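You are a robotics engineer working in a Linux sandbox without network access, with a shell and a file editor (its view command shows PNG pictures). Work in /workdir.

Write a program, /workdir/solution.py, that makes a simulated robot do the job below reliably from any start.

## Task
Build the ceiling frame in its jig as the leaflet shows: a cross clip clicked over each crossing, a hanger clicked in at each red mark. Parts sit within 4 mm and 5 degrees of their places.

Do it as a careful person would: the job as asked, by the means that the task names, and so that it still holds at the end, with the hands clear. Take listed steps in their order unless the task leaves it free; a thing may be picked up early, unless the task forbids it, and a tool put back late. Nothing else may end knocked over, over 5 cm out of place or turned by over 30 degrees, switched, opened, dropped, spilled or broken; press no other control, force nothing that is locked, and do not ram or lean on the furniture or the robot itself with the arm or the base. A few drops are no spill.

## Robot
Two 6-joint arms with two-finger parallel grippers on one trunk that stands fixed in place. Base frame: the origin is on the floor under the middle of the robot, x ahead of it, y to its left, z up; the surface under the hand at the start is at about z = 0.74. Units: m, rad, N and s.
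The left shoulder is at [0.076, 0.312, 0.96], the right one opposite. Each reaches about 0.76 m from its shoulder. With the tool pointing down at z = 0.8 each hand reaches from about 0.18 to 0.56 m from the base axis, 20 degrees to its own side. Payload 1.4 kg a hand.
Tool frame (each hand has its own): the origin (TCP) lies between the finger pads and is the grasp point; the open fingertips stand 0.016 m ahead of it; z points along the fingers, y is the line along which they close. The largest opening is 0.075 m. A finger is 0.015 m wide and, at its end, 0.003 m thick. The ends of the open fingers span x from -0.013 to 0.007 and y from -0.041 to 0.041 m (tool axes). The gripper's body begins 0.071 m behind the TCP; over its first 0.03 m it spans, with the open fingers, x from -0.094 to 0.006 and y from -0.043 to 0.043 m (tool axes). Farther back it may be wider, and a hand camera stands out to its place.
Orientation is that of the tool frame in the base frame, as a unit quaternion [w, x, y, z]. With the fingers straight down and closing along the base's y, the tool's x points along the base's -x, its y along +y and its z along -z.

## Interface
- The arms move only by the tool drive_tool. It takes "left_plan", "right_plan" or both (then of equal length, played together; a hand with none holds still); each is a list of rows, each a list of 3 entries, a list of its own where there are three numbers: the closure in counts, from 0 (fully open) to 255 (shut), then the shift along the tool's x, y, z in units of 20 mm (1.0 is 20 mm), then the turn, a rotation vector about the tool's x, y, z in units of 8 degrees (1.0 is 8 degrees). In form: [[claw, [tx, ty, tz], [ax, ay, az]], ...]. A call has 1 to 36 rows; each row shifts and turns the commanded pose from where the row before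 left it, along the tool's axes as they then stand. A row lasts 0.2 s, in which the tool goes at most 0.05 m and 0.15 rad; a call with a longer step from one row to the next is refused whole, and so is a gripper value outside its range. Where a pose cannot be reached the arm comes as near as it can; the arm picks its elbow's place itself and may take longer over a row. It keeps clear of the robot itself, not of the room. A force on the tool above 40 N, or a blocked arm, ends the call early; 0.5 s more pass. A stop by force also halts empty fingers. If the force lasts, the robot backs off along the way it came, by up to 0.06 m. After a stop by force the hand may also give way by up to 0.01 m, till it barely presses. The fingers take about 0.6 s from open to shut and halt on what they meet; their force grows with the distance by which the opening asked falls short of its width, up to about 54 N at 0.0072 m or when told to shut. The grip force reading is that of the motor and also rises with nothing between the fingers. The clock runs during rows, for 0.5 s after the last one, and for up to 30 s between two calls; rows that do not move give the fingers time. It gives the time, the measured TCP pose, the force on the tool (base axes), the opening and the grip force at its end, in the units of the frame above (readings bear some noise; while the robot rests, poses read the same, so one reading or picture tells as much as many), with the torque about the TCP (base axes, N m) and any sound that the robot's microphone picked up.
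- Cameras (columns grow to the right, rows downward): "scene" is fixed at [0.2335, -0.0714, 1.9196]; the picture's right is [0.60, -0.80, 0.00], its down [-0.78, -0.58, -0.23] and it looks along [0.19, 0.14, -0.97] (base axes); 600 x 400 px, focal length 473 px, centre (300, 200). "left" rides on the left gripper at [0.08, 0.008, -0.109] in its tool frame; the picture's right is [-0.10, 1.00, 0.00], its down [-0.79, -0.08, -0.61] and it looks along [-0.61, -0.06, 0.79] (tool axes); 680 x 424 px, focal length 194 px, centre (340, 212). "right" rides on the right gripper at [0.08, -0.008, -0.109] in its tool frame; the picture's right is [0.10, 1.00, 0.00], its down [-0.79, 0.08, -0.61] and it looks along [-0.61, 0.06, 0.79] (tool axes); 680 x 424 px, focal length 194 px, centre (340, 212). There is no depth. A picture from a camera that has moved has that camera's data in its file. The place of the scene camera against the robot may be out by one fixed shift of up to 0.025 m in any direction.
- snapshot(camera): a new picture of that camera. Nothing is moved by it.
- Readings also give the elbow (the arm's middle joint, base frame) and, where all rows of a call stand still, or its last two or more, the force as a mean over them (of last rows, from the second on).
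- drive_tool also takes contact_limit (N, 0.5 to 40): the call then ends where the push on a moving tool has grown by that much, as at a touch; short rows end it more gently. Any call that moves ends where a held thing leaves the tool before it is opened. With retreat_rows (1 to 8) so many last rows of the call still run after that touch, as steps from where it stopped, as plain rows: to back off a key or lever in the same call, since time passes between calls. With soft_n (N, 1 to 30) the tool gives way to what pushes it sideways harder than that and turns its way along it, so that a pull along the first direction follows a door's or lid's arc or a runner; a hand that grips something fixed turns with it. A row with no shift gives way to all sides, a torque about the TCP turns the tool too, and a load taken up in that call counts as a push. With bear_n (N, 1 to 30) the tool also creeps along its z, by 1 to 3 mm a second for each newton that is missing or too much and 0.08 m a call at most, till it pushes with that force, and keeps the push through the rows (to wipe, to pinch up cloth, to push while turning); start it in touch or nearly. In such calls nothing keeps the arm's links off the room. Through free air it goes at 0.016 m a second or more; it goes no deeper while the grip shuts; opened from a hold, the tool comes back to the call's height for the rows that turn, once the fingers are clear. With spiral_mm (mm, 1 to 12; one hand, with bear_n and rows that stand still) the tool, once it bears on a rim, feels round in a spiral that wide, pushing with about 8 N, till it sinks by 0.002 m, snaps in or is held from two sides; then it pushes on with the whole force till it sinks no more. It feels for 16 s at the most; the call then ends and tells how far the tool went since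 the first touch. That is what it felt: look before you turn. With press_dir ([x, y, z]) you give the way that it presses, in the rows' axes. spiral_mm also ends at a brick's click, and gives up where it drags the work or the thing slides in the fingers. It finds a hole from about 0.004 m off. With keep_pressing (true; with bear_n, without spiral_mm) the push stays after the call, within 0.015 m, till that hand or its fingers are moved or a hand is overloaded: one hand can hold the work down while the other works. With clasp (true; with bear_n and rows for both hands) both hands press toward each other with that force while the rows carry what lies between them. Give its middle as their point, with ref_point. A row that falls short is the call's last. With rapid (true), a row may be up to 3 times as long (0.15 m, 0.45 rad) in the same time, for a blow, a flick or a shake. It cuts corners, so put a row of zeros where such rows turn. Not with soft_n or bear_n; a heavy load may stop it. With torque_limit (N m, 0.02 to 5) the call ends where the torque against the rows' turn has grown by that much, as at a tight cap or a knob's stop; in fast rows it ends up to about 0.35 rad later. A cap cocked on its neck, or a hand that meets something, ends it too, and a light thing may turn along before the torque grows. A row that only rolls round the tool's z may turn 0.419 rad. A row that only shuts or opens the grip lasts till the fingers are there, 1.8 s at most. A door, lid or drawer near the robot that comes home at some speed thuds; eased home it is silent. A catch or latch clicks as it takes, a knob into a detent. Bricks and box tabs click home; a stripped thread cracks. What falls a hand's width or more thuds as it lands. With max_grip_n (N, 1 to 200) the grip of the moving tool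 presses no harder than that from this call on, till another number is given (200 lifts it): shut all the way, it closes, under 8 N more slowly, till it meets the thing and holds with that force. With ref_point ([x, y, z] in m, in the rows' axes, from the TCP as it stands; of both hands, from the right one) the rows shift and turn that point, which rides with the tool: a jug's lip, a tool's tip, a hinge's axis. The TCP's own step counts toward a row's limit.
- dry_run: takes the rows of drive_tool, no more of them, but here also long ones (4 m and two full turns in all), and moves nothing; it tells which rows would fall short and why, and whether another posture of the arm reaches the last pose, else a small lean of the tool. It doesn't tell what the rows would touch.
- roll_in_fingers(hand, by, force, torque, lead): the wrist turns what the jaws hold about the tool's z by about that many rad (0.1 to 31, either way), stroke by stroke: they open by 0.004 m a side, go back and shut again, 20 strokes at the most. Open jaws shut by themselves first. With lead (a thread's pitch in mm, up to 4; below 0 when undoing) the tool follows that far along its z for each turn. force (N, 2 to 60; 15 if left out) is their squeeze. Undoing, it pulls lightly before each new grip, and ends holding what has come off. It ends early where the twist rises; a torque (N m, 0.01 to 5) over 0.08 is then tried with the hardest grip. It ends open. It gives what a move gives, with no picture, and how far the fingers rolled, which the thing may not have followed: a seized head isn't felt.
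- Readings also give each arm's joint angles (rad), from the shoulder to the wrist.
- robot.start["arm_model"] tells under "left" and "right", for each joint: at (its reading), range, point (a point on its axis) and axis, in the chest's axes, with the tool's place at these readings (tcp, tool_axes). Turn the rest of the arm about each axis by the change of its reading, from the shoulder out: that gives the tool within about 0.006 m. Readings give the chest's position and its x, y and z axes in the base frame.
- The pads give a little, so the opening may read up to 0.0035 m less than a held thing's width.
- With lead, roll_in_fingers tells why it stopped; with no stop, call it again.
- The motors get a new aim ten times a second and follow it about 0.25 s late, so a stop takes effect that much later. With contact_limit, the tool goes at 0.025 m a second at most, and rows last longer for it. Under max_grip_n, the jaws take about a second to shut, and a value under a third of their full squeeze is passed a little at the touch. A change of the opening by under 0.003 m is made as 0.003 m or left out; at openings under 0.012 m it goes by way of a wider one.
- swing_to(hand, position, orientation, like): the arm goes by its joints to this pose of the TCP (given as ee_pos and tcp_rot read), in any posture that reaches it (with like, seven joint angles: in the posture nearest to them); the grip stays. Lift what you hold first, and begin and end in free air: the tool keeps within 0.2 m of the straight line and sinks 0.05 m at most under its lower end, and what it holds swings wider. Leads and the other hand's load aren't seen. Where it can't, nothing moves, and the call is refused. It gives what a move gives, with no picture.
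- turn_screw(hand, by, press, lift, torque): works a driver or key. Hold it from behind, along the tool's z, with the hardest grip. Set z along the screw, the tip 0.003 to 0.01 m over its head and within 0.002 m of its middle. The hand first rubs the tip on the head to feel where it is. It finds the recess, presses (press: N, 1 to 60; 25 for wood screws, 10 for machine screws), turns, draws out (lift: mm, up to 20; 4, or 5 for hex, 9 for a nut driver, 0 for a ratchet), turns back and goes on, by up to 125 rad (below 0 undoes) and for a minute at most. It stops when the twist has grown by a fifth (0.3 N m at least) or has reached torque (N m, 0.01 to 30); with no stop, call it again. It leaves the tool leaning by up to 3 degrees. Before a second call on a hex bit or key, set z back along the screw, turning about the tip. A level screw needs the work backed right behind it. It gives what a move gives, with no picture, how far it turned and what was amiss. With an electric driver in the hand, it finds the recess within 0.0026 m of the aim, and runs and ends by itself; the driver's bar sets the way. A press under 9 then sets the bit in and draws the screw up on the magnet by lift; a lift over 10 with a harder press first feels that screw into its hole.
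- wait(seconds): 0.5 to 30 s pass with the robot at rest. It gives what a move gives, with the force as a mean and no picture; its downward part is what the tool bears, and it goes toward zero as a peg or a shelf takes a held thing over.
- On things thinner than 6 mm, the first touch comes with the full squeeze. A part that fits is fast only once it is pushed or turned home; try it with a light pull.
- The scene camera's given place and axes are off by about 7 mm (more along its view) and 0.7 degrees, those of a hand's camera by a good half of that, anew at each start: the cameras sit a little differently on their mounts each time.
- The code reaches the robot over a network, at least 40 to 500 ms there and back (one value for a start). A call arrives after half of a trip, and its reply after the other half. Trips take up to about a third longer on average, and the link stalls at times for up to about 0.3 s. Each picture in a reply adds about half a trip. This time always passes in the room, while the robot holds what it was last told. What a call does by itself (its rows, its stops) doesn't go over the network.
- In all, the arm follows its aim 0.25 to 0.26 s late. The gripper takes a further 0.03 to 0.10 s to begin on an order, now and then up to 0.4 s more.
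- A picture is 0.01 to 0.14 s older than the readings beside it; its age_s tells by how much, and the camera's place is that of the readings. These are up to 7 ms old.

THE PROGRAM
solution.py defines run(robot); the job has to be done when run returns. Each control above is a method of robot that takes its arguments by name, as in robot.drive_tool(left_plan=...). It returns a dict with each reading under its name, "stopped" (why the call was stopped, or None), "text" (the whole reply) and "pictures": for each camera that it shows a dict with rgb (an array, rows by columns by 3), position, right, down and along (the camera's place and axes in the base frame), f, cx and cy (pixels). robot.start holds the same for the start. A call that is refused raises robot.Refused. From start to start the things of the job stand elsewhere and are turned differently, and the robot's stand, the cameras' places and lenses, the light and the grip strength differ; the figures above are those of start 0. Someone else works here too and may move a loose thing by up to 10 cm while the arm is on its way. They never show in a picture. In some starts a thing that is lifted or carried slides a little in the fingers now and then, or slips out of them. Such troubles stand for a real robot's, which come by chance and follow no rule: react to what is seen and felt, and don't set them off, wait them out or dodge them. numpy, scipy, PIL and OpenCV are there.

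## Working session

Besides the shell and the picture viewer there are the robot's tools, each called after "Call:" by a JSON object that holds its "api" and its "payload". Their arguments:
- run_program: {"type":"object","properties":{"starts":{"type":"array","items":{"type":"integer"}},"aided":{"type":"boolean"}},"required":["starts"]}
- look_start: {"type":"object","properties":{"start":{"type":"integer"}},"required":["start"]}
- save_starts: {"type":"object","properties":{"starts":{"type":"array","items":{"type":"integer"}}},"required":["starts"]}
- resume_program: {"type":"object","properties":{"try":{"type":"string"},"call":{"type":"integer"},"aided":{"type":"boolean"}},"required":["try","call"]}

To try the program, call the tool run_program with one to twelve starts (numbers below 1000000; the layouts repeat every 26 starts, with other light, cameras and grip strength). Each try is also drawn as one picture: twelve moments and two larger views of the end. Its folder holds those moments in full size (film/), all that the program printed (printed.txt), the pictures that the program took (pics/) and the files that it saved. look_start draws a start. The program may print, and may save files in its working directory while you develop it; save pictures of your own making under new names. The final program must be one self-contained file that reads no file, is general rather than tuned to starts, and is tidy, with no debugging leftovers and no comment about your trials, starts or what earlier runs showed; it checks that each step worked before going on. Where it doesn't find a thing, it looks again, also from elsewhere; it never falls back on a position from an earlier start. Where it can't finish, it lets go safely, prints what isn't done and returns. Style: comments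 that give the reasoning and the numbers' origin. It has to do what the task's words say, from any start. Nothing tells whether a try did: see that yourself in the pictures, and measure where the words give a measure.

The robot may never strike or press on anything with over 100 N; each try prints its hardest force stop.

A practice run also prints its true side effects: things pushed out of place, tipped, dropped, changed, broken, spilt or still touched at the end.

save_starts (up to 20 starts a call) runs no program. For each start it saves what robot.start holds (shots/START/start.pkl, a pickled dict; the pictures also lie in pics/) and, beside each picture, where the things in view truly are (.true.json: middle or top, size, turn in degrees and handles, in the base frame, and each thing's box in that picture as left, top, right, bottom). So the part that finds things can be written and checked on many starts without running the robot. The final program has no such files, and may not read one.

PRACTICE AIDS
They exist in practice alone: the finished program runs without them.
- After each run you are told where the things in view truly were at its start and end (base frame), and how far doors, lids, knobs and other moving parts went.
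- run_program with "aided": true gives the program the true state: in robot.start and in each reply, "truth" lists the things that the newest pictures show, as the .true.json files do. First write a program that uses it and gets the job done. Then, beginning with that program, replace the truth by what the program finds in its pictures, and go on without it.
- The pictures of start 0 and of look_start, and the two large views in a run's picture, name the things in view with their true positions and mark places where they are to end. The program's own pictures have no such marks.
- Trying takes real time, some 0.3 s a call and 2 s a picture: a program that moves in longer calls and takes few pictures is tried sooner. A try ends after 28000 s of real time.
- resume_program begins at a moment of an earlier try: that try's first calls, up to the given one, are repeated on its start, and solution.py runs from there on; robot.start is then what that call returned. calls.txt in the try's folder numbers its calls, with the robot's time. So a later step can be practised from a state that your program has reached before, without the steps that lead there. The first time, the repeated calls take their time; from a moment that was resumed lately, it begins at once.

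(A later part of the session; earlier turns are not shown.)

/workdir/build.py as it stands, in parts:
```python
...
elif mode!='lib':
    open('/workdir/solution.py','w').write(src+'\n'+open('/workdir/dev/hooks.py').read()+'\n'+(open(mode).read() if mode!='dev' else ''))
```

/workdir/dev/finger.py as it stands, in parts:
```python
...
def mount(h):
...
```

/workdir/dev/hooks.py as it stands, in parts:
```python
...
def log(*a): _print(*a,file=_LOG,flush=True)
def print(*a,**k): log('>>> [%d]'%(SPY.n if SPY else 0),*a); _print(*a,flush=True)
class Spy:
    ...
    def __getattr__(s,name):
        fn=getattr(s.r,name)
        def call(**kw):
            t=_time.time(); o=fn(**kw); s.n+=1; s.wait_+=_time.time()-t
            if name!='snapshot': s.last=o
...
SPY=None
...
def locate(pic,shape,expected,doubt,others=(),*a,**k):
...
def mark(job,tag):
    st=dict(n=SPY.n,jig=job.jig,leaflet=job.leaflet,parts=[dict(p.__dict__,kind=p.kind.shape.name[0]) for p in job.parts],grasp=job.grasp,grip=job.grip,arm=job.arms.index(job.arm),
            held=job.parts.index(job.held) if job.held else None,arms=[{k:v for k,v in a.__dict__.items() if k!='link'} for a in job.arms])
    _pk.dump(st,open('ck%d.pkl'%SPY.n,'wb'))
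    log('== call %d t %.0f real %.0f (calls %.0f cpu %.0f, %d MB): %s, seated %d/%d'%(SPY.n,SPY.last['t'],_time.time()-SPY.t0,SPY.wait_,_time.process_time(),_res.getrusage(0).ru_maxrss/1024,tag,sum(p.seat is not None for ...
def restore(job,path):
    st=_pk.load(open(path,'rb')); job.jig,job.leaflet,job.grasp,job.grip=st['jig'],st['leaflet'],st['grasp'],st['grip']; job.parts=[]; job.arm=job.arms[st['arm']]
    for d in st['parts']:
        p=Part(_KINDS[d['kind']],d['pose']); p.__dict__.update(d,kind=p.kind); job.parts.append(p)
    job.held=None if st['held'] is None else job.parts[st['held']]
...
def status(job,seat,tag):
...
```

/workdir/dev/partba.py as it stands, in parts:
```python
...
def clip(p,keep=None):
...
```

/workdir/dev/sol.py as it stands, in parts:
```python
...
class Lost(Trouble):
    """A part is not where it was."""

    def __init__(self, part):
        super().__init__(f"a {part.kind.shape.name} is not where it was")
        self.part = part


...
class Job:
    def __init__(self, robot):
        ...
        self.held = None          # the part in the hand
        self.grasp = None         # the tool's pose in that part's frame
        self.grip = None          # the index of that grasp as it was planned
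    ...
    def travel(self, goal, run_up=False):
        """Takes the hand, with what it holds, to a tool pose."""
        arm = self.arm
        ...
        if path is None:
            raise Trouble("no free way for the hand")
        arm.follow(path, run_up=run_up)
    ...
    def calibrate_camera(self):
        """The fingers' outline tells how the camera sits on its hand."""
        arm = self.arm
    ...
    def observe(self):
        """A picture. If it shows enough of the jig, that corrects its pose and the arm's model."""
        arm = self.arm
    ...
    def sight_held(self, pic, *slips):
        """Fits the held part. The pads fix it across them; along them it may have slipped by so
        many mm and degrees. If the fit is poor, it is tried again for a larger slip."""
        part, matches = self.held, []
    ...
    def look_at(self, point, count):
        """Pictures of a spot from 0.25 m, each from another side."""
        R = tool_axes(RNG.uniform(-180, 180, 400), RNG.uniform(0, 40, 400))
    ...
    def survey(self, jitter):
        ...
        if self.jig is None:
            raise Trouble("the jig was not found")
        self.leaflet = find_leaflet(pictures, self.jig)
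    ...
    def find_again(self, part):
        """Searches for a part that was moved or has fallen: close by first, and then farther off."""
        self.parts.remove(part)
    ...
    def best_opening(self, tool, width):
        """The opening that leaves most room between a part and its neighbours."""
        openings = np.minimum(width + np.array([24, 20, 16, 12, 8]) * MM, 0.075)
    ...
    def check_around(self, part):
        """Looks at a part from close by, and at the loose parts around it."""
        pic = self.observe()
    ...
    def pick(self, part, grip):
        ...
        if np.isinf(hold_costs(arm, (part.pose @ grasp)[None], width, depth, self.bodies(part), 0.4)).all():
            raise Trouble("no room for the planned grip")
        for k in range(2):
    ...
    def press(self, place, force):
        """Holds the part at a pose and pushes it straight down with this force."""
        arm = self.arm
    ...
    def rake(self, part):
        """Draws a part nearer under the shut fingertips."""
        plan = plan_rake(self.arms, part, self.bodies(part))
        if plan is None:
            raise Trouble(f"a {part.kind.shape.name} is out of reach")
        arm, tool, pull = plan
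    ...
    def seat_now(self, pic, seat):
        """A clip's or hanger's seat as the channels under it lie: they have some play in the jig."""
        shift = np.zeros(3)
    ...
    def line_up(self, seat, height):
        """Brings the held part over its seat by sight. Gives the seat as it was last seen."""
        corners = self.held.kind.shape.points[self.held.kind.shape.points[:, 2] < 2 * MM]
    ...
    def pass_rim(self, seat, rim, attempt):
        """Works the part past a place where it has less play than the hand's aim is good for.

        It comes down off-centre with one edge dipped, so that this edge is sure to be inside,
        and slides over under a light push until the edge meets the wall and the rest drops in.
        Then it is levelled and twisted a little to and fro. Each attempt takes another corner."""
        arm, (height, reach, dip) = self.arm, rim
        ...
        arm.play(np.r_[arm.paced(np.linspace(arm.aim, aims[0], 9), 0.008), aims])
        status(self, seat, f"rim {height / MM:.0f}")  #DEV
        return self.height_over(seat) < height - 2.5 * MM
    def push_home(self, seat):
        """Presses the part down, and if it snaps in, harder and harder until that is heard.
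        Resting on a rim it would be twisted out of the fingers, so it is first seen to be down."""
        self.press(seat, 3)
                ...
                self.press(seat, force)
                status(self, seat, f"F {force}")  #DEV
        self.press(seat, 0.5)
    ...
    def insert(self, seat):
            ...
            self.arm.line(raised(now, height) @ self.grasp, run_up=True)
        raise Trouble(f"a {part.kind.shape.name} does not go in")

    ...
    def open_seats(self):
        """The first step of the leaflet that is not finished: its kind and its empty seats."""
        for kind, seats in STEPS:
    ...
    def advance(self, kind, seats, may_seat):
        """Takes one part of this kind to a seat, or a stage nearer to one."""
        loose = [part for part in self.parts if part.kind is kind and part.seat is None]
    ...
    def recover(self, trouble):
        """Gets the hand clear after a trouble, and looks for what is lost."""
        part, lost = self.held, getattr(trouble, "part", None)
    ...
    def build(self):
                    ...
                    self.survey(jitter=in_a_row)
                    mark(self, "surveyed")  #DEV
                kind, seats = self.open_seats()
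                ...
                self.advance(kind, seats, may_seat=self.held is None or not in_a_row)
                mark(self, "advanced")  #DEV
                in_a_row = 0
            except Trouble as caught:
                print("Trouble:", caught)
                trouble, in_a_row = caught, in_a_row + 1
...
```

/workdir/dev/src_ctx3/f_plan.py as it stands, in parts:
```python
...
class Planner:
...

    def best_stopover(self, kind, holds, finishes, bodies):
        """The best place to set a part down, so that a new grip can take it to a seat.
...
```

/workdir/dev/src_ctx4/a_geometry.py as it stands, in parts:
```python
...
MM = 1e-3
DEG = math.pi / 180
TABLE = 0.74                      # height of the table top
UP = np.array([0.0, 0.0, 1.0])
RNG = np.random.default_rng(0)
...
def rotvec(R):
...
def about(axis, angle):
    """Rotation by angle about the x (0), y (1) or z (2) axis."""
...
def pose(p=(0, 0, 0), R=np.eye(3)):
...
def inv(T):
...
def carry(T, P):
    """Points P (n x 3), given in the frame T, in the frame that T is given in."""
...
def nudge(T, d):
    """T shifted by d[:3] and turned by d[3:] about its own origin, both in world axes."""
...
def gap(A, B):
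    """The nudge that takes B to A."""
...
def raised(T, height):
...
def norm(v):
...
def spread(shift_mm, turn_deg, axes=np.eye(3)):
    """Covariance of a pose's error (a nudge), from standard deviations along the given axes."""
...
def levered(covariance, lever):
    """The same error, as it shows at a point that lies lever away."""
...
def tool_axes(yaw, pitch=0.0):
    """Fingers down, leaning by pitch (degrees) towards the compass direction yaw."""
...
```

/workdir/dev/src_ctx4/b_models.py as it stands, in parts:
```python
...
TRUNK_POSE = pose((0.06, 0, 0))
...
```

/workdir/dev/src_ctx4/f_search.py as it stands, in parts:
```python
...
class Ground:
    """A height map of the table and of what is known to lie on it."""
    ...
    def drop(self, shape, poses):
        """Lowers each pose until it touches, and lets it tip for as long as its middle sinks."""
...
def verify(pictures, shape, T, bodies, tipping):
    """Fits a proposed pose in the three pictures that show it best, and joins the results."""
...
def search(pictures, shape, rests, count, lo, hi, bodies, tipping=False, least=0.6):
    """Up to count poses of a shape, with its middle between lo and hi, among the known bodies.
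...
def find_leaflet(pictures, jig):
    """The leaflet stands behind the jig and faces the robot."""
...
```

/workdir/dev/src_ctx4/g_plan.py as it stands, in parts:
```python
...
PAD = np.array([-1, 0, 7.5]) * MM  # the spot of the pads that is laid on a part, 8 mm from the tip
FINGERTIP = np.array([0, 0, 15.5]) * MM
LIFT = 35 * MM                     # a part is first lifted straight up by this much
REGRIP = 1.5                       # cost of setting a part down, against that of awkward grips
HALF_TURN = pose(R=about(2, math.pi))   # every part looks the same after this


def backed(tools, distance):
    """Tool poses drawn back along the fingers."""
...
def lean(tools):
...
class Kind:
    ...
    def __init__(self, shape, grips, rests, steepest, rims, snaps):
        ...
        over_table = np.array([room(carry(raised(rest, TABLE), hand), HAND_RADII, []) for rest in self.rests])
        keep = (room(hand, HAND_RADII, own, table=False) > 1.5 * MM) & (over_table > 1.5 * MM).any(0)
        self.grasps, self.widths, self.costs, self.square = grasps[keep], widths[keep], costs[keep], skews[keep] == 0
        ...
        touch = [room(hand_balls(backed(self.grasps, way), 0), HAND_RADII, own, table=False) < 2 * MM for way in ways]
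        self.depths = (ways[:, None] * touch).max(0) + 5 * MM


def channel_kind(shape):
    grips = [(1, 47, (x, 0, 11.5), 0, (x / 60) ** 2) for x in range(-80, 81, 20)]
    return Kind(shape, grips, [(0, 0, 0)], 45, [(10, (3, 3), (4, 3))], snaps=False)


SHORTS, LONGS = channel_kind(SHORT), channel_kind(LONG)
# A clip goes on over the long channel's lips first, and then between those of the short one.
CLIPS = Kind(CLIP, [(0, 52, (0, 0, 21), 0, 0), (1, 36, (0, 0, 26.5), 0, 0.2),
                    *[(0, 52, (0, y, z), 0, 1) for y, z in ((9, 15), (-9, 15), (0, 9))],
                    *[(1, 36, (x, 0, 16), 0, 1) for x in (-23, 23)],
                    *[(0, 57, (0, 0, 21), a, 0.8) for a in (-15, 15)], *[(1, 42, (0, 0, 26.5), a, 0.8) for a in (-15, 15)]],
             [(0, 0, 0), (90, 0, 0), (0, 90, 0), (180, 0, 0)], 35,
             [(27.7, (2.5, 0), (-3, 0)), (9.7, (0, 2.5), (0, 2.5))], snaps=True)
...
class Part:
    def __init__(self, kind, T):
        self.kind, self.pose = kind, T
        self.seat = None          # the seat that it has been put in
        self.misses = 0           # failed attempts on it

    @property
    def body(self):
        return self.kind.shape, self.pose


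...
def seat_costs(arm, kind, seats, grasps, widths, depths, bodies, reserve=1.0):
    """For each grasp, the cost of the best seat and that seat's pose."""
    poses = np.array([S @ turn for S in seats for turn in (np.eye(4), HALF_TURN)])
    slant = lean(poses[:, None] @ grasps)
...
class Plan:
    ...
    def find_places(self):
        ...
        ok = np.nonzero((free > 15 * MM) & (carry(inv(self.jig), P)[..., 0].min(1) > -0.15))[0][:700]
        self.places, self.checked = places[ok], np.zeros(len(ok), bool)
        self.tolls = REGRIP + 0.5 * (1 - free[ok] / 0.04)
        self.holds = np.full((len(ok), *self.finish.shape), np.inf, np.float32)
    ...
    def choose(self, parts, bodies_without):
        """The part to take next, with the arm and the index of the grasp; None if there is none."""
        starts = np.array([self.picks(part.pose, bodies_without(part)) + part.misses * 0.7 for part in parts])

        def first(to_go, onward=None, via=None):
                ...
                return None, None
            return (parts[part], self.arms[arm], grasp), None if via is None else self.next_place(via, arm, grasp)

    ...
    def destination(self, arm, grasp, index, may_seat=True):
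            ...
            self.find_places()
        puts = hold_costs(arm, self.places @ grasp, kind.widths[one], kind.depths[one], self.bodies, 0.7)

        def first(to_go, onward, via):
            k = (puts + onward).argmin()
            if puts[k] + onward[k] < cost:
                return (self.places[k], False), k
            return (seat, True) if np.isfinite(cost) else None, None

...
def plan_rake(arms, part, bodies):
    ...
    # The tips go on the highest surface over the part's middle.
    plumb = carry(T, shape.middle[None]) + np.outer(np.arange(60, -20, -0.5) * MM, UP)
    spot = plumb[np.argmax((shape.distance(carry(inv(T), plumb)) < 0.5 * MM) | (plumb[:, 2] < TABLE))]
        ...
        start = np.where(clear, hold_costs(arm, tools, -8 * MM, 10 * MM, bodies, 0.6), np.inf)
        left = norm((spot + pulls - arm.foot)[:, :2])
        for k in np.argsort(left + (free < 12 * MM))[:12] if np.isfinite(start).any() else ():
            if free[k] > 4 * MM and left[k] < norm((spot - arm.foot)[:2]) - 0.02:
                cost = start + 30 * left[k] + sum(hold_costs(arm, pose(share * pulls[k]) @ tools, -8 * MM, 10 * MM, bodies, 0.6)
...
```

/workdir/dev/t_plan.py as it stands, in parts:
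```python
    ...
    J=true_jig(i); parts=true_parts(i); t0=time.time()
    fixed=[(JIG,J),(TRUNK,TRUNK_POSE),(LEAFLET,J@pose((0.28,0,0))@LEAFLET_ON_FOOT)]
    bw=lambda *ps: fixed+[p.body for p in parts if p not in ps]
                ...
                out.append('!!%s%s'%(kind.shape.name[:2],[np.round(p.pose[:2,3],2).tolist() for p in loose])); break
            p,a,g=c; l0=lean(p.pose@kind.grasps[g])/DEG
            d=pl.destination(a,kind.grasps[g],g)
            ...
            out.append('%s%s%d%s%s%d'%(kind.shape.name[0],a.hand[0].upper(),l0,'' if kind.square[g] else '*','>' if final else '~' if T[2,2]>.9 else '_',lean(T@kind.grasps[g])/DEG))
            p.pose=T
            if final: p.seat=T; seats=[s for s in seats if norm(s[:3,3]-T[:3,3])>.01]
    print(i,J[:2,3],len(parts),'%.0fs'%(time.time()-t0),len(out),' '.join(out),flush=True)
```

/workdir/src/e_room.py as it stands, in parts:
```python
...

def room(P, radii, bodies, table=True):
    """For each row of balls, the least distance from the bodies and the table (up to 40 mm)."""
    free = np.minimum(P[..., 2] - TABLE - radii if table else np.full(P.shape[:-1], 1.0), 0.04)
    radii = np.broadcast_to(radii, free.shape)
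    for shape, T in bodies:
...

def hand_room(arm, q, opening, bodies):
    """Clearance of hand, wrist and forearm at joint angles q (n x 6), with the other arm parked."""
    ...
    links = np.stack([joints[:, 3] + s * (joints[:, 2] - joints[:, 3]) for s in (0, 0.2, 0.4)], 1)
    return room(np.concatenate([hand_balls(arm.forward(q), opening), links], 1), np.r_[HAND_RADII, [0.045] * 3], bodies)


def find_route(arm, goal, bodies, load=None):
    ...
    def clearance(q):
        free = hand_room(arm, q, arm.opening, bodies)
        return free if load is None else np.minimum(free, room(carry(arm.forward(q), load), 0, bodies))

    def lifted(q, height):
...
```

```bash
cd /workdir && python - <<'E'
def sub(f,a,b,n=1):
    s=open('src/'+f).read(); assert s.count(a)>=1,(f,a); open('src/'+f,'w').write(s.replace(a,b) if n==0 else s.replace(a,b,n))
sub('e_room.py','''def room(P, radii, bodies, table=True):
    """For each row of balls, the least distance from the bodies and the table (up to 40 mm)."""
    free = np.minimum(P[..., 2] - TABLE - radii if table else np.full(P.shape[:-1], 1.0), 0.04)
''','''def room(P, radii, bodies, floor=TABLE):
    """For each row of balls, the least distance from the bodies and the floor (up to 40 mm)."""
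    free = np.minimum(P[..., 2] - floor - radii, 0.04)
''')
sub('e_room.py','def hand_room(arm, q, opening, bodies):','def hand_room(arm, q, opening, bodies, floor=TABLE):')
sub('e_room.py','''    return room(np.concatenate([hand_balls(arm.forward(q), opening), links], 1), np.r_[HAND_RADII, [0.045] * 3], bodies)
''','''    balls = np.concatenate([hand_balls(arm.forward(q), opening), links], 1)
    return room(balls, np.r_[HAND_RADII, [0.045] * 3], bodies, floor)
''')
sub('e_room.py','''        free = hand_room(arm, q, arm.opening, bodies)
        return free if load is None else np.minimum(free, room(carry(arm.forward(q), load), 0, bodies))
''','''        floor = TABLE + 0.02      # so that it also passes over parts that someone has moved
        free = hand_room(arm, q, arm.opening, bodies, floor)
        return free if load is None else np.minimum(free, room(carry(arm.forward(q), load), 0, bodies, floor))
''')
sub('g_plan.py','table=False','floor=-1',0)
# visibility of an end
sub('g_plan.py','''def channel_kind(shape):
    grips = [(1, 47, (x, 0, 11.5), 0, (x / 60) ** 2) for x in range(-80, 81, 20)]
    return Kind(shape, grips, [(0, 0, 0)], 45, [(10, (3, 3), (4, 3))], snaps=False)


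SHORTS, LONGS = channel_kind(SHORT), channel_kind(LONG)
''','''def channel_kind(shape):
    grips = [(1, 47, (x, 0, 11.5), 0, (x / 70) ** 2) for x in range(-100, 101, 20)]
    return Kind(shape, grips, [(0, 0, 0)], 45, [(10, (3, 3), (4, 3))], snaps=False)


SHORTS, LONGS = channel_kind(SHORT), channel_kind(LONG)
# Only its ends tell where along a short channel the fingers are. The gripper's body hides the far
# one; the one under the camera is in the picture if it is less than 0.1 m from the fingers.
SHORTS.costs += 1.5 * (SHORT.hi[0] - SHORTS.grasps[:, 0, 3] * np.sign(SHORTS.grasps[:, 0, 0]) > 0.09)
''')
sub('g_plan.py','''        self.depths = (ways[:, None] * touch).max(0) + 5 * MM
''','''        self.depths = (ways[:, None] * touch).max(0) + 5 * MM

    def lying(self, T):
        """The pose T made to lie squarely on the table or the jig's plate, if it does so within 5 mm."""
        shape = self.shape
        for rest in [rest @ turn for rest in self.rests for turn in TWINS]:
            tilt = np.cross(T[:3, :3] @ rest[2, :3], UP)
            level = nudge(T @ pose(shape.middle), np.r_[0, 0, 0, tilt]) @ pose(-shape.middle)
            for top in (TABLE, TABLE + PLATE * MM):
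                level = raised(level, top - carry(level, shape.points)[:, 2].min())
                if level[2, :3] @ rest[2, :3] > 0.999 and norm(carry(level - T, shape.points)).max() < 5 * MM:
                    return level
        return None
''')
sub('g_plan.py','''HALF_TURN = pose(R=about(2, math.pi))   # every part looks the same after this
''','''TWINS = pose(R=about(2, [0, math.pi]))   # every part looks the same after half a turn
''')
sub('g_plan.py','for turn in (np.eye(4), HALF_TURN)','for turn in TWINS')
sub('g_plan.py','''        self.kind, self.pose = kind, T
        self.seat = None          # the seat that it has been put in
        self.misses = 0           # failed attempts on it

    @property
    def body(self):
        return self.kind.shape, self.pose
''','''        self.kind = kind
        self.seat = None          # the seat that it has been put in
        self.tried = np.zeros((2, len(kind.grasps)))   # by arm: extra cost of grasps like those used before
        self.lay(T)

    def lay(self, T):
        """Takes T as the pose, made level if the part lies on a flat top."""
        level = None if self.seat is not None else self.kind.lying(T)
        self.pose, self.level = (T, False) if level is None else (level, True)

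    @property
    def body(self):
        return self.kind.shape, self.pose

    @property
    def middle(self):
        return carry(self.pose, self.kind.shape.middle[None])[0]
''')
sub('g_plan.py','''        starts = np.array([self.picks(part.pose, bodies_without(part)) + part.misses * 0.7 for part in parts])
''','''        starts = np.array([self.picks(part.pose, bodies_without(part)) + part.tried for part in parts])
''')
sub('g_plan.py','''            return (parts[part], self.arms[arm], grasp), None''','''            return (parts[part], arm, grasp), None''')
sub('g_plan.py','''"""The part to take next, with the arm and the index of the grasp; None if there is none."""''','''"""The part to take next, with the indices of the arm and the grasp; None if there is none."""''')
sub('g_plan.py','''        puts = hold_costs(arm, self.places @ grasp, kind.widths[one], kind.depths[one], self.bodies, 0.7)

        def first(to_go, onward, via):
            k = (puts + onward).argmin()
            if puts[k] + onward[k] < cost:
                return (self.places[k], False), k
''','''        # If the part has slid so that the fingers stand out under it, it is let go from that much higher.
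        places = np.concatenate([self.places @ turn for turn in TWINS])
        tips = (carry(places @ grasp, on_fingers(FINGER_BALLS[:, :3], kind.widths[index] + 8 * MM))[..., 2]
                - HAND_RADII[:-len(BODY_BALLS)]).min(1)
        fall = np.maximum(np.tile(self.tops, 2) + 1.5 * MM - tips, 0)
        places[:, 2, 3] += fall
        puts = hold_costs(arm, places @ grasp, kind.widths[one], kind.depths[one], self.bodies, 0.7) + fall / (2 * MM)

        def first(to_go, onward, via):
            total = puts + np.tile(np.minimum(onward, 30), 2)   # a dead end is still better than none
            k = total.argmin()
            if total[k] < cost:
                return (places[k], False), k % len(onward)
''')
sub('g_plan.py','''        self.places, self.checked = places[ok], np.zeros(len(ok), bool)
''','''        self.places, self.tops, self.checked = places[ok], TABLE + z[ok], np.zeros(len(ok), bool)
''')
sub('g_plan.py','''    clear = room(hand_balls(raised(tools, 4 * MM), 0), HAND_RADII, [part.body], floor=-1) > 0
''','''    for _ in range(8):            # in a channel, a leaning finger comes to rest on the lip instead
        clear = room(hand_balls(raised(tools, 3 * MM), 0), HAND_RADII, [part.body], floor=-1) > 0
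        tools[~clear, 2, 3] += 3 * MM
''')
sub('g_plan.py','''    plumb = carry(T, shape.middle[None]) + np.outer''','''    plumb = part.middle + np.outer''')
sub('g_plan.py','norm((spot + pulls - arm.foot)[:, :2])','norm((spot + pulls - arm.true_foot)[:, :2])')
sub('g_plan.py','norm((spot - arm.foot)[:2])','norm((spot - arm.true_foot)[:2])')
E
cat > src/h_job.py <<'E'


# ---------------------------------------------------------------------------------------------
# The job
# ---------------------------------------------------------------------------------------------

# The rows of Job.pass_rim: share of the reach, depth under the rim (mm), share of the dip, share
# of the twist, push downward and push sideways (N).
SWEEP = np.array([
    (-1, -3, 1, 0, 0, 0), (-1, 0, 1, 0, 1, 0), (-1, 2, 1, 0, 2, 0), (-1, 3, 1, 0, 2, 0), (-1, 3, 1, 0, 2, 0),
    (-0.5, 3, 1, 0, 2, 0.2), (0, 3, 1, 0, 2, 0.4), (0.3, 3, 1, 0, 2, 0.7), (0.7, 4, 1, 0, 2, 0.7),
    (0.7, 4, 1, 0, 2, 0.7), (0.3, 5, 0.6, 1, 2, 0.7), (0.3, 5, 0.3, 1, 2, 0.5), (0, 6, 0, -1, 2, 0.2),
    (0, 6, 0, -1, 2, 0), (0, 6, 0, 1, 2, 0), (0, 6, 0, 1, 2, 0), (0, 6, 0, -0.5, 2, 0), (0, 6, 0, 0, 2, 0)])
# Where each hand looks from at first: azimuth from its shoulder (outward is positive), reach,
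# height, lean and turn of the tool. The first views show the jig, the others the table around it.
SURVEY = [(-40, 0.30, 0.93, 0, 0), (-40, 0.34, 0.90, 0, -60), (-45, 0.44, 0.90, 15, 25), (-20, 0.48, 0.92, 20, 0),
          (5, 0.47, 0.92, 14, 30), (-15, 0.45, 0.92, 0, 90), (5, 0.36, 0.92, 0, 90), (30, 0.40, 0.92, 0, 70),
          (40, 0.34, 0.92, 0, 20), (-15, 0.25, 0.93, 0, 85), (-5, 0.25, 0.95, 0, 0)]
STOCK = {LONGS: 2, SHORTS: 3, CLIPS: 6, HANGERS: 4}   # long ones first: a short one looks like half of one
THERE, GONE = 0.6, 0.45           # scores of a fit over which a part is there, and under which it is not
EMPTY = 4 * MM                    # fingers that are less open than this hold nothing


class Lost(Trouble):
    """A part is not where it was."""

    def __init__(self, part):
        super().__init__(f"a {part.kind.shape.name} is not where it was")
        self.part = part


def misfit(shape, T, seat):
    """How far the worst lower corner of a part is from its place in a seat: sideways, and in height."""
    corners = shape.lo * [(1, 1, 1), (-1, 1, 1), (1, -1, 1), (-1, -1, 1)]
    off = min((carry(T - seat @ turn, corners) for turn in TWINS), key=lambda d: norm(d).sum())
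    return norm(off[:, :2]).max(), np.abs(off[:, 2]).max()


class Job:
    def __init__(self, robot):
        self.link = Link(robot)
        self.arms = [Arm(self.link, hand) for hand in ("left", "right")]
        self.arm = None           # the arm at work; the other one is parked
        self.jig = self.leaflet = None
        self.surveys = 0
        self.parts = []
        self.held = None          # the part in the hand
        self.grasp = None         # the tool's pose in that part's frame
        self.grip = None          # the index of that grasp as it was planned

    def bodies(self, *without):
        """All that the hands must keep clear of. The frame is fixed by the first sight of the
        jig, which may be out by 25 mm, so the trunk is placed by the shoulders."""
        left, right = (arm.true_foot for arm in self.arms)
        trunk = pose((left + right) / 2, about(2, math.atan2(*(left - right)[:2] * (-1, 1))))
        fixed = [(TRUNK, trunk), (JIG, self.jig), (LEAFLET, self.leaflet)]
        return [b for b in fixed if b[1] is not None] + [p.body for p in self.parts if p not in without]

    # -- moving about --

    def use(self, arm):
        if self.arm not in (None, arm):
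            self.park()
        self.arm = arm

    def park(self):
        self.travel(pose((0.22, 0.5 * self.arm.side, 0.97), tool_axes(50 * self.arm.side)))

    def travel(self, goal, run_up=False):
        """Takes the hand, with what it holds, to a tool pose."""
        arm = self.arm
        load = None if self.held is None else carry(inv(self.grasp), self.held.kind.shape.points[::4])
        if norm(gap(goal, arm.tool)[:3]) > 0.1:
            arm.trim = np.eye(4)
        path = find_route(arm, arm.backward(goal), self.bodies(self.held), load)
        if path is None:
            raise Trouble("no free way for the hand")
        arm.follow(path, run_up=run_up)

    # -- seeing --

    def calibrate_camera(self):
        """The fingers' outline tells how the camera sits on its hand."""
        arm = self.arm
        pic = Picture(self.link.snapshot(arm.hand), np.eye(4), arm.mount, arm.opening)
        doubt = levered(spread((2.5, 2.5, 4.5), 0.25, arm.mount[:3, :3]), -arm.mount[:3, 3])
        match = locate(pic, Fingers(arm.opening), np.eye(4), doubt, tries=4000)
        log("camera", arm.hand, round(match.score, 2), np.round((inv(match.pose) @ arm.mount)[:3, 3] / MM, 1))  #DEV
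        if match.score > 0.75:
            arm.mount = inv(match.pose) @ arm.mount
        return match.score > 0.75

    def observe(self):
        """A picture. If it shows enough of the jig, that corrects its pose and the arm's model."""
        arm = self.arm
        pic = arm.look()
        if self.held is not None:
            self.held.pose = pic.tool @ inv(self.grasp)
        if arm.sightings:
            match = locate(pic, JIG, self.jig, pic.doubt(self.jig), [p.body for p in self.parts],
                           1000 if len(arm.sightings) > 3 else 6000)
        else:
            match = find_jig(pic)
        if match.score > (0.65 if arm.sightings else 0.7) and match.seen > 0.06 and match.odd < 8:
            if self.jig is None:
                self.jig = pose((*match.pose[:2, 3], TABLE), about(2, rotvec(match.pose[:3, :3])[2]))
            pic.tool_doubt = levered(match.covariance, pic.tool[:3, 3] - match.pose[:3, 3])
            pic.tool = self.jig @ inv(match.pose) @ pic.tool
            arm.learn(pic.tool, pic.tool_doubt)
            pic.sighted = True
        return pic

    def sight_held(self, pic, mm, degrees):
        """Fits the held part. The pads fix it across them; along them it may have slipped by so
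        many mm and degrees. If the fit is poor, it is tried again for a larger slip."""
        part, matches = self.held, []
        if self.arm.opening < EMPTY:
            raise Lost(part)
        expected = pic.tool @ inv(self.grasp)
        skew = 0.7 if part.kind.square[self.grip] else 6
        for mm, degrees in ((mm, degrees), (12, 15)):
            askew = skew + degrees / 10
            doubt = spread((mm, 0.5 + mm / 20, mm), (askew, degrees, askew), pic.tool[:3, :3])
            doubt = levered(doubt, expected[:3, 3] - carry(pic.tool, PAD[None])[0]) + spread(0.1, 0.05)
            matches.append(locate(pic, part.kind.shape, expected, doubt, self.bodies(part), 1000 + 500 * round(mm)))
            if matches[-1].score > 0.72:
                break
        match = max(matches, key=lambda m: m.score - 0.02 * matches.index(m))
        if match.score > 0.5:
            self.grasp = inv(match.pose) @ pic.tool
        part.pose = pic.tool @ inv(self.grasp)
        return match.score > 0.5

    def sight_part(self, pic, part, mm, degrees, anchor=False):
        """Fits a part that lies near its known pose. False if it shows to be gone, None if the
        picture doesn't tell. With anchor, the part's being level on the table corrects the hand's pose."""
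        tilt, height = (0.3, 0.7) if part.level else (2, 1.5)
        doubt = pic.doubt(part.pose) + spread((mm, mm, height), (tilt, tilt, degrees))
        match = locate(pic, part.kind.shape, part.pose, doubt, self.bodies(part), 300 + 200 * round(mm), 2)
        if match.score < THERE or match.seen < 0.1:
            return False if match.score < GONE and match.seen > 0.2 else None
        part.lay(match.pose)
        if anchor:
            fix = part.pose @ inv(match.pose)
            self.arm.trim, pic.tool = fix @ self.arm.trim, fix @ pic.tool
        return True

    def look_at(self, point, count):
        """Pictures of a spot from 0.25 m, each from another side."""
        R = tool_axes(RNG.uniform(-180, 180, 400), RNG.uniform(0, 40, 400))
        views = pose(point, R) @ pose((-0.035, 0, -0.14))
        costs = [hold_costs(arm, views, 0.12, 0, self.bodies()) + 0.3 * (arm is not self.arm) for arm in self.arms]
        k = int(np.argmin([np.sort(cost)[10] for cost in costs]))
        self.use(self.arms[k])
        self.arm.set_opening(0.075)
        pictures, cost = [], costs[k]
        while len(pictures) < count and np.isfinite(cost).any():
            view = views[cost.argmin()]
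            self.travel(view)
            pictures.append(self.observe())
            cost += 2 * np.exp(-(norm(gap(views, view)[:, 3:]) / 0.7) ** 2)
        return pictures

    def tour(self, arm, jitter):
        """One hand's pictures of its half of the table."""
        self.use(arm)
        arm.set_opening(0.075)
        calibrated, taken = bool(arm.sightings) or self.calibrate_camera(), []
        for view in SURVEY + RNG.uniform(-1, 1, (len(SURVEY), 5)) * (10, 0.02, 0.01, 0, 20) * jitter:
            azimuth, reach, height, pitch, turn = view
            p = arm.true_foot + about(2, azimuth * arm.side * DEG)[:, 0] * reach
            T = pose((p[0], p[1], height), tool_axes((azimuth + turn) * arm.side, pitch))
            q = arm.backward(T[None])
            if within_limits(q, 0).all() and hand_room(arm, q, arm.opening, self.bodies())[0] > 0.01:
                self.travel(T)
                calibrated = calibrated or self.calibrate_camera()
                taken.append((arm.read_joints, self.observe()))
        for joints, pic in taken:
            if not pic.sighted:   # by now the arm's model is better than when this was taken
                pic.tool, pic.tool_doubt = arm.predict(joints)[0], arm.doubt(joints)
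        return [pic for joints, pic in taken]

    def survey(self):
        """Looks the table over with both hands, drops the loose parts that are no longer where
        they were, and adds those that are missing. Each survey looks from other places."""
        again, self.surveys = self.surveys > 0, self.surveys + 1
        pictures = [pic for arm in self.arms[::-1] for pic in self.tour(arm, again)]
        if not all(arm.sightings for arm in self.arms):
            raise Trouble("the jig was not found")
        self.leaflet = find_leaflet(pictures, self.jig)
        for part in [part for part in self.parts if part.seat is None]:
            if verify(pictures, *part.body, self.bodies(part), not part.level).score < THERE:
                self.parts.remove(part)
        # Parts are laid out on the table, and clips upright; only later may they have fallen.
        areas = [((-0.17, -0.8), (0.48, 0.8), False)] + again * [((-0.17, -0.25), (0.2, 0.25), True)]
        for lo, hi, tipping in areas:
            for kind, count in STOCK.items():
                count -= sum(part.kind is kind for part in self.parts)
                rests = kind.rests[:1] if kind is CLIPS and not again else kind.rests
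                found = count and search(pictures, kind.shape, rests, count, self.jig[:2, 3] + lo,
                                         self.jig[:2, 3] + hi, self.bodies(), tipping)
                self.parts += [Part(kind, T) for T in found or ()]
        mark(self, "surveyed")  #DEV

    def find_again(self, part):
        """Searches for a part that was moved or has fallen: close by first, and then farther off."""
        self.parts.remove(part)
        spot, pictures = np.r_[part.middle[:2], TABLE + 0.02], []
        for radius, offsets in ((0.05, [(0, 0)]), (0.13, []), (0.2, [(0, 0.13), (0, -0.13), (0.08, 0), (-0.08, 0)])):
            for offset in offsets:
                pictures += self.look_at(spot + (*offset, 0), 1 if pictures else 3)
            found = search(pictures, part.kind.shape, part.kind.rests, 1, spot[:2] - radius, spot[:2] + radius,
                           self.bodies(), tipping=True, least=0.72 if radius < 0.1 else 0.66)
            if found:
                if part.seat is not None and max(misfit(part.kind.shape, found[0], part.seat)) > 6 * MM:
                    part.seat = None
                part.lay(found[0])
                self.parts.append(part)
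                mark(self, "found again")  #DEV
                return

    # -- handling --

    def best_opening(self, tool, width):
        """The opening that leaves most room between a part and its neighbours."""
        openings = np.minimum(width + np.array([24, 20, 16, 12, 8]) * MM, 0.075)
        q = np.tile(self.arm.backward(backed(tool, 3 * MM)), (len(openings), 1))
        return openings[np.argmax(np.round(hand_room(self.arm, q, openings, self.bodies()) / MM))]

    def check_around(self, part):
        """Looks at a part from close by, and at the loose parts around it."""
        pic = self.observe()
        if not self.sight_part(pic, part, 5, 4, anchor=True):
            raise Lost(part)
        for other in self.parts:
            near = other.kind.shape.distance(carry(inv(other.pose), pic.tool[None, :3, 3]))[0] < 0.13
            if near and other is not part and other.seat is None and self.sight_part(pic, other, 2, 2) is False:
                raise Lost(other)

    def pick(self, part, grip):
        arm, kind = self.arm, part.kind
        grasp, width, depth = kind.grasps[grip], kind.widths[grip], kind.depths[grip]
        arm.set_opening(self.best_opening(part.pose @ grasp, width))
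        self.travel(backed(part.pose @ grasp, depth + 25 * MM), run_up=True)
        self.check_around(part)
        if np.isinf(hold_costs(arm, (part.pose @ grasp)[None], width, depth, self.bodies(part), 0.4)).all():
            raise Trouble("no room for the planned grip")
        arm.settle(backed(part.pose @ grasp, depth + 3 * MM), 1.5 * MM)
        if not self.sight_part(self.observe(), part, 1.5, 1.5, anchor=True):
            raise Lost(part)
        if norm(gap(backed(part.pose @ grasp, depth + 3 * MM), arm.tool)[:2]) > 1.5 * MM:
            arm.settle(backed(part.pose @ grasp, depth + 3 * MM), 1.5 * MM)
        arrived = arm.arrive(part.pose @ grasp) < 5 * MM
        if arrived:
            arm.set_opening(0)
        if not arrived or abs(arm.opening - width) > (4 if kind.square[grip] else 10) * MM:
            log("   opening", arm.opening, width, arrived)  #DEV
            arm.set_opening(self.best_opening(arm.tool, width))
            arm.line(backed(arm.tool, depth + 15 * MM))
            raise Trouble(f"the fingers did not close on a {kind.shape.name}")
        self.held, self.grasp, self.grip = part, inv(part.pose) @ arm.tool, grip
        self.link.snapped = False
        arm.line(raised(arm.tool, LIFT))
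        self.sight_held(self.observe(), 2, 3)

    def release(self):
        arm, part = self.arm, self.held
        part.pose = arm.tool @ inv(self.grasp)
        opening, self.held = self.best_opening(arm.tool, arm.opening), None
        arm.set_opening(opening)
        arm.line(backed(arm.tool, part.kind.depths[self.grip] + 20 * MM))

    def press(self, place, force):
        """Holds the part at a pose and pushes it straight down with this force."""
        arm = self.arm
        aims = arm.bearing(place @ self.grasp, inv(self.grasp)[:3, 3], -force * UP)
        arm.play(arm.paced(np.linspace(arm.aim, aims, 9), 0.006 + 0.0005 * force))

    def put_down(self, place):
        arm, part, grasp = self.arm, self.held, self.grasp
        self.travel(raised(place @ grasp, 20 * MM), run_up=True)
        self.sight_held(self.observe(), 3, 4)
        if not within_limits(arm.backward(place @ self.grasp), 0) or (place @ (grasp - self.grasp))[2, 3] > 5 * MM:
            raise Trouble(f"a {part.kind.shape.name} has slid in the fingers")
        arm.settle(raised(place @ self.grasp, 8 * MM), 2 * MM, 1)
        self.press(place, 1.5)
        self.press(arm.tool @ inv(self.grasp), 0)
        self.release()
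        part.lay(Ground(self.bodies(part)).drop(part.kind.shape, place[None])[0])
        if self.sight_part(self.observe(), part, 3, 3) is False:
            raise Lost(part)

    def rake(self, part):
        """Draws a part nearer under the shut fingertips."""
        plan = plan_rake(self.arms, part, self.bodies(part))
        if plan is None:
            raise Trouble(f"a {part.kind.shape.name} is out of reach")
        arm, tool, pull = plan
        log("rake", part.kind.shape.name, arm.hand, part.middle, lean(tool) / DEG, pull)  #DEV
        self.use(arm)
        arm.set_opening(0.075)
        self.travel(backed(raised(tool, 25 * MM), 30 * MM), run_up=True)
        before = part.middle
        self.check_around(part)
        tool = pose(part.middle - before) @ tool
        arm.set_opening(0)
        arm.settle(raised(tool, 12 * MM), 2 * MM)
        shares = np.r_[0, 0, np.linspace(0, 1, math.ceil(norm(pull) / 0.006)), 1]
        aims = arm.bearing(pose(np.outer(shares, pull)) @ tool, FINGERTIP, -2.5 * UP + pull / norm(pull))
        arm.play(np.r_[arm.paced(np.linspace(arm.aim, aims[0], 9), 0.006), aims])
        arm.line(backed(raised(pose(pull) @ tool, 40 * MM), 10 * MM), 0.012)
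        part.pose = pose(pull) @ part.pose
        self.find_again(part)

    # -- fitting --

    def seat_now(self, pic, seat):
        """A clip's or hanger's seat as the channels under it lie: they have some play in the jig."""
        shift = np.zeros(3)
        for part in self.parts if self.held.kind.snaps else ():
            if part.seat is not None and not part.kind.snaps and abs((inv(part.seat) @ seat)[1, 3]) < 0.02:
                if self.sight_part(pic, part, 1, 0.4) is False or max(misfit(*part.body, part.seat)) > 5 * MM:
                    part.pose = part.seat
                moved = (part.pose @ inv(part.seat) @ seat - seat)[:3, 3] * (1, 1, 0)
                across = part.seat[:3, 1]
                shift += across * (moved @ across) if self.held.kind is CLIPS else moved
        return pose(np.clip(shift, -3 * MM, 3 * MM)) @ seat

    def line_up(self, seat, height):
        """Brings the held part over its seat by sight. Gives the seat as it was last seen."""
        arm, part = self.arm, self.held
        for k in range(4):
            pic = self.observe()
            if not self.sight_held(pic, *((1.5, 2) if k else (5, 5))) and k:
                raise Trouble(f"the held {part.kind.shape.name} can't be made out")
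            now = self.seat_now(pic, seat)
            side, high = misfit(*part.body, raised(now, height))
            log(f"  aim {np.round(gap(part.pose, raised(now, height)) / np.repeat([MM, DEG], 3), 1)} worst {side / MM:.1f} {high / MM:.1f} seat {np.round(gap(now, seat)[:2] / MM, 1)}")  #DEV
            q = arm.backward((now @ self.grasp)[None])
            if not within_limits(q, 0.2).all() or hand_room(arm, q, arm.opening, self.bodies(part))[0] < -2 * MM:
                raise Trouble(f"a {part.kind.shape.name} has slid in the fingers")
            if side < 2 * MM and high < 4 * MM or k == 3:
                return now
            arm.settle(raised(now, height) @ self.grasp, 1.5 * MM)

    def pass_rim(self, seat, rim, attempt):
        """Works the part past a place where it has less play than the hand's aim is good for.

        It comes down off-centre with one edge dipped, so that this edge is sure to be inside,
        and slides over under a light push until the edge meets the wall and the rest drops in.
        Then it is levelled and twisted a little to and fro. Each attempt takes another corner."""
        arm, (height, reach, dip) = self.arm, rim
        size = (self.held.kind.shape.hi - self.held.kind.shape.lo)[:2]
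        lead = np.array([(1, 1), (-1, -1), (1, -1), (-1, 1)][attempt % 4]) * (reach > 0)
        tilt = (lead * dip / size)[::-1] * (-1, 1)
        over, depth, tilted, twist, down, side = SWEEP.T
        moves = np.c_[np.outer(over, lead * reach), np.maximum(height - depth * MM, 0), np.outer(tilted, tilt),
                      twist * min(1.5 * DEG, 6 * MM / size[0])]
        force = np.outer(down, -UP) + np.outer(side, seat[:3, :2] @ lead)
        aims = arm.bearing(seat @ nudge(np.eye(4), moves) @ self.grasp, inv(self.grasp)[:3, 3], force)
        arm.play(np.r_[arm.paced(np.linspace(arm.aim, aims[0], 9), 0.008), aims])
        status(self, seat, f"rim {height / MM:.0f}")  #DEV
        return (arm.tool @ inv(self.grasp) - seat)[2, 3] < height - 2.5 * MM

    def push_home(self, seat):
        """Presses the part down, and if it snaps in, harder and harder until that is heard.
        Resting on a rim it would be twisted out of the fingers, so it is first seen to be down."""
        kind = self.held.kind
        self.press(seat, 3)
        status(self, seat, "light")  #DEV
        if not self.link.snapped:
            self.sight_held(self.observe(), 1.5, 3)
            side, high = misfit(*self.held.body, seat)
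            log("   seen", np.round(gap(self.held.pose, seat) / np.repeat([MM, DEG], 3), 1), round(side / MM, 1), round(high / MM, 1))  #DEV
            if side > 5 * MM or high > min(0.75 * kind.rims[-1][0], 5 * MM):
                return False
        for force in (8, 13, 18, 23, 28, 33) if kind.snaps else ():
            if not self.link.snapped:
                self.press(seat, force)
                status(self, seat, f"F {force}")  #DEV
        self.press(seat, 0.5)
        return self.link.snapped or not kind.snaps

    def insert(self, seat):
        part, rims = self.held, self.held.kind.rims
        height = rims[0][0] + 8 * MM
        self.travel(raised(seat @ self.grasp, height + 4 * MM), run_up=True)
        for attempt in range(5):
            now = self.line_up(seat, height)
            mark(self, "aimed")  #DEV
            passed = all(self.pass_rim(now, rim, attempt) or rim is rims[-1] for rim in rims)
            if passed and self.push_home(now) or self.link.snapped:
                return self.leave_in(seat)
            self.arm.line(raised(now, height) @ self.grasp, run_up=True)
        raise Trouble(f"a {part.kind.shape.name} does not go in")

    def leave_in(self, seat):
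        """Lets go of the part in its seat. A snap proves that it is home; a channel is looked at."""
        part = self.held
        part.seat, part.level = seat, True
        self.release()
        part.pose = seat
        if not part.kind.snaps:
            if self.sight_part(self.observe(), part, 2, 1) is False:
                raise Lost(part)
            log("   inspect", np.round(np.array(misfit(*part.body, seat)) / MM, 1))  #DEV
            if max(misfit(*part.body, seat)) > 5 * MM:
                part.seat, part.level = None, False

    # -- the whole job --

    def empty_seats(self, kind, seats):
        filled = [part.seat[:3, 3] for part in self.parts if part.kind is kind and part.seat is not None]
        return [S for S in self.jig @ np.array(seats) if all(norm(S[:3, 3] - p) > 0.01 for p in filled)]

    def next_step(self):
        """The first step of the leaflet that is not finished: its kind and its empty seats."""
        steps = [(kind, self.empty_seats(kind, seats)) for kind, seats in STEPS]
        return next((step for step in steps if step[1]), None)

    def advance(self, kind, seats, may_seat):
        """Takes one part of this kind to a seat, or a stage nearer to one."""
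        if self.held is None:
            loose = [part for part in self.parts if part.kind is kind and part.seat is None]
            if not loose:
                self.survey()
                raise Trouble(f"a {kind.shape.name} had to be searched for")
            # What lies on the jig goes first, as it may be in the way of the others.
            on_jig = [part for part in loose if (np.abs(carry(inv(self.jig), part.middle[None])) < JIG.hi)[0, :2].all()]
            plan = Plan(self.arms, self.jig, kind, seats, self.bodies())
            choice = on_jig and plan.choose(on_jig, self.bodies) or plan.choose(loose, self.bodies)
            if choice is None:
                part = min(loose, key=lambda p: p.tried.min() + min(norm(p.middle - a.foot) for a in self.arms))
                part.tried += 0.1
                return self.rake(part)
            part, side, grip = choice
            unlike = norm(gap(kind.grasps, kind.grasps[grip]) / np.repeat([30 * MM, 25 * DEG], 3))
            part.tried[side] += 0.6 * np.exp(-unlike ** 2)
            self.use(self.arms[side])
            log("picking", kind.shape.name, self.arm.hand, part.middle.round(3).tolist(), f"lean {lean(part.pose @ kind.grasps[grip]) / DEG:.0f}", (carry(kind.grasps[grip], PAD[None])[0] / MM).round())  #DEV
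            self.pick(part, grip)
            log("picked", self.arm.opening, np.round(gap(self.grasp, kind.grasps[grip]) / np.repeat([MM, DEG], 3), 1))  #DEV
        plan = Plan(self.arms, self.jig, kind, seats, self.bodies(self.held))
        found = plan.destination(self.arm, self.grasp, self.grip, may_seat)
        if found is None:
            raise Trouble(f"no place for the held {kind.shape.name}")
        place, final = found
        log("to", "seat" if final else "stopover", ((inv(self.jig) @ place)[:3, 3] / MM).round(), f"up {place[2, 2]:.1f} lean {lean(place @ self.grasp) / DEG:.0f}")  #DEV
        return self.insert(place) if final else self.put_down(place)

    def recover(self, trouble):
        """Gets the hand clear after a trouble, and looks for what is lost."""
        arm, part, lost = self.arm, self.held, getattr(trouble, "part", None)
        if part is not None:
            arm.set_opening(0)    # if the part is gone, this gives the fingers time to show it
            T = arm.tool @ inv(self.grasp)
            if self.link.snapped:
                self.leave_in(min(self.next_step()[1], key=lambda seat: misfit(part.kind.shape, T, seat)) )
            elif arm.opening < EMPTY:
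                part.pose, self.held, lost = T, None, part
        if arm.tool[2, 3] < TABLE + 0.12:
            arm.line(raised(arm.tool, 40 * MM))
        if lost is not None:
            self.find_again(lost)

    def inspect(self):
        """A last look at the frame from three sides. A part that is not seen in its seat is searched for."""
        pictures = self.look_at(self.jig[:3, 3] + 0.07 * UP, 3)
        for part in list(self.parts):
            match = verify(pictures, *part.body, self.bodies(part), tipping=True)
            log("   final", part.kind.shape.name, round(match.score, 2), np.round(np.array(misfit(part.kind.shape, match.pose, part.seat)) / MM, 1))  #DEV

    def build(self):
        trouble, in_a_row = None, 0
        for _ in range(120):
            try:
                if trouble is not None:
                    last, trouble = trouble, None
                    self.recover(last)
                # Parts that are not known of may be in the way, and may be what goes wrong.
                while self.held is None and self.surveys < 3 and len(self.parts) < sum(STOCK.values()):
                    self.survey()
                if self.held is None and in_a_row % 4 == 3:
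                    self.survey()
                step = self.next_step()
                if step is None:
                    self.inspect()
                    return
                self.advance(*step, may_seat=self.held is None or not in_a_row)
                mark(self, "advanced")  #DEV
                in_a_row = 0
            except Trouble as caught:
                print("Trouble:", caught)
                trouble, in_a_row = caught, in_a_row + 1
                if in_a_row > 9:
                    return


def run(robot):
    job = Job(robot)
    job.build()
    job.park()
E
python - <<'E'
s=open('/workdir/dev/hooks.py').read()
s=s.replace("st=dict(n=SPY.n,","st=dict(n=SPY.n,surveys=job.surveys,").replace("job.parts=[]; job.arm","job.parts=[]; job.surveys=st['surveys']; job.arm")
s=s.replace("        fn=getattr(s.r,name)\n","        fn=getattr(s.r,name)\n        if name=='Refused': return fn\n")
s=s.replace("""len(job.parts)))
def restore""","""len(job.parts)))
    if tag in('surveyed','found again') and SPY.truth:
        try: log('   truth err',[(p.kind.shape.name[0],round(1000*min(norm(np.array(t['centre'])-p.middle) for t in SPY.truth))) for p in job.parts])
        except Exception: pass
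def restore""")
open('/workdir/dev/hooks.py','w').write(s)
s=open('/workdir/dev/t_plan.py').read()
s=s.replace("(TRUNK,TRUNK_POSE)","(TRUNK,pose((.06,0,.96)))").replace("p,a,g=c;","p,a,g=c; a=arms[a];").replace("p.pose=T\n","p.lay(T)\n")
open('/workdir/dev/t_plan.py','w').write(s)
s=open('/workdir/dev/t_det.py').read()
s=s.replace("(TRUNK,TRUNK_POSE)","(TRUNK,pose((.06,0,.96)))")
open('/workdir/dev/t_det.py','w').write(s)
E
python build.py; cd dev; export OMP_NUM_THREADS=1 OPENBLAS_NUM_THREADS=1; (python t_plan.py 0 1 2 3 4 5 6 7 8 9 10 11 12 > /tmp/p1.txt 2>&1 &  python t_plan.py 13 14 15 16 17 18 19 20 21 22 23 24 25 > /tmp/p2.txt 2>&1; wait); cat /tmp/p1.txt /tmp/p2.txt | cut -c1-330
```

```text
import 1.1 [276, 272, 531, 1173]
0 [0.44 0.12] 15 18s 21 sL0>0 sL7>7 sL7>7 lR14>14 lR37>37 cL22>22 cL30>30 cL30>30 cL37>37 cR37~37 cL7>7 !!cl[[0.73, -0.08]] hR50~45 hL14>14 hR43~52 hL14>14 hR36~59 hR7>7 hR54_54 hL36~59 hL0>0
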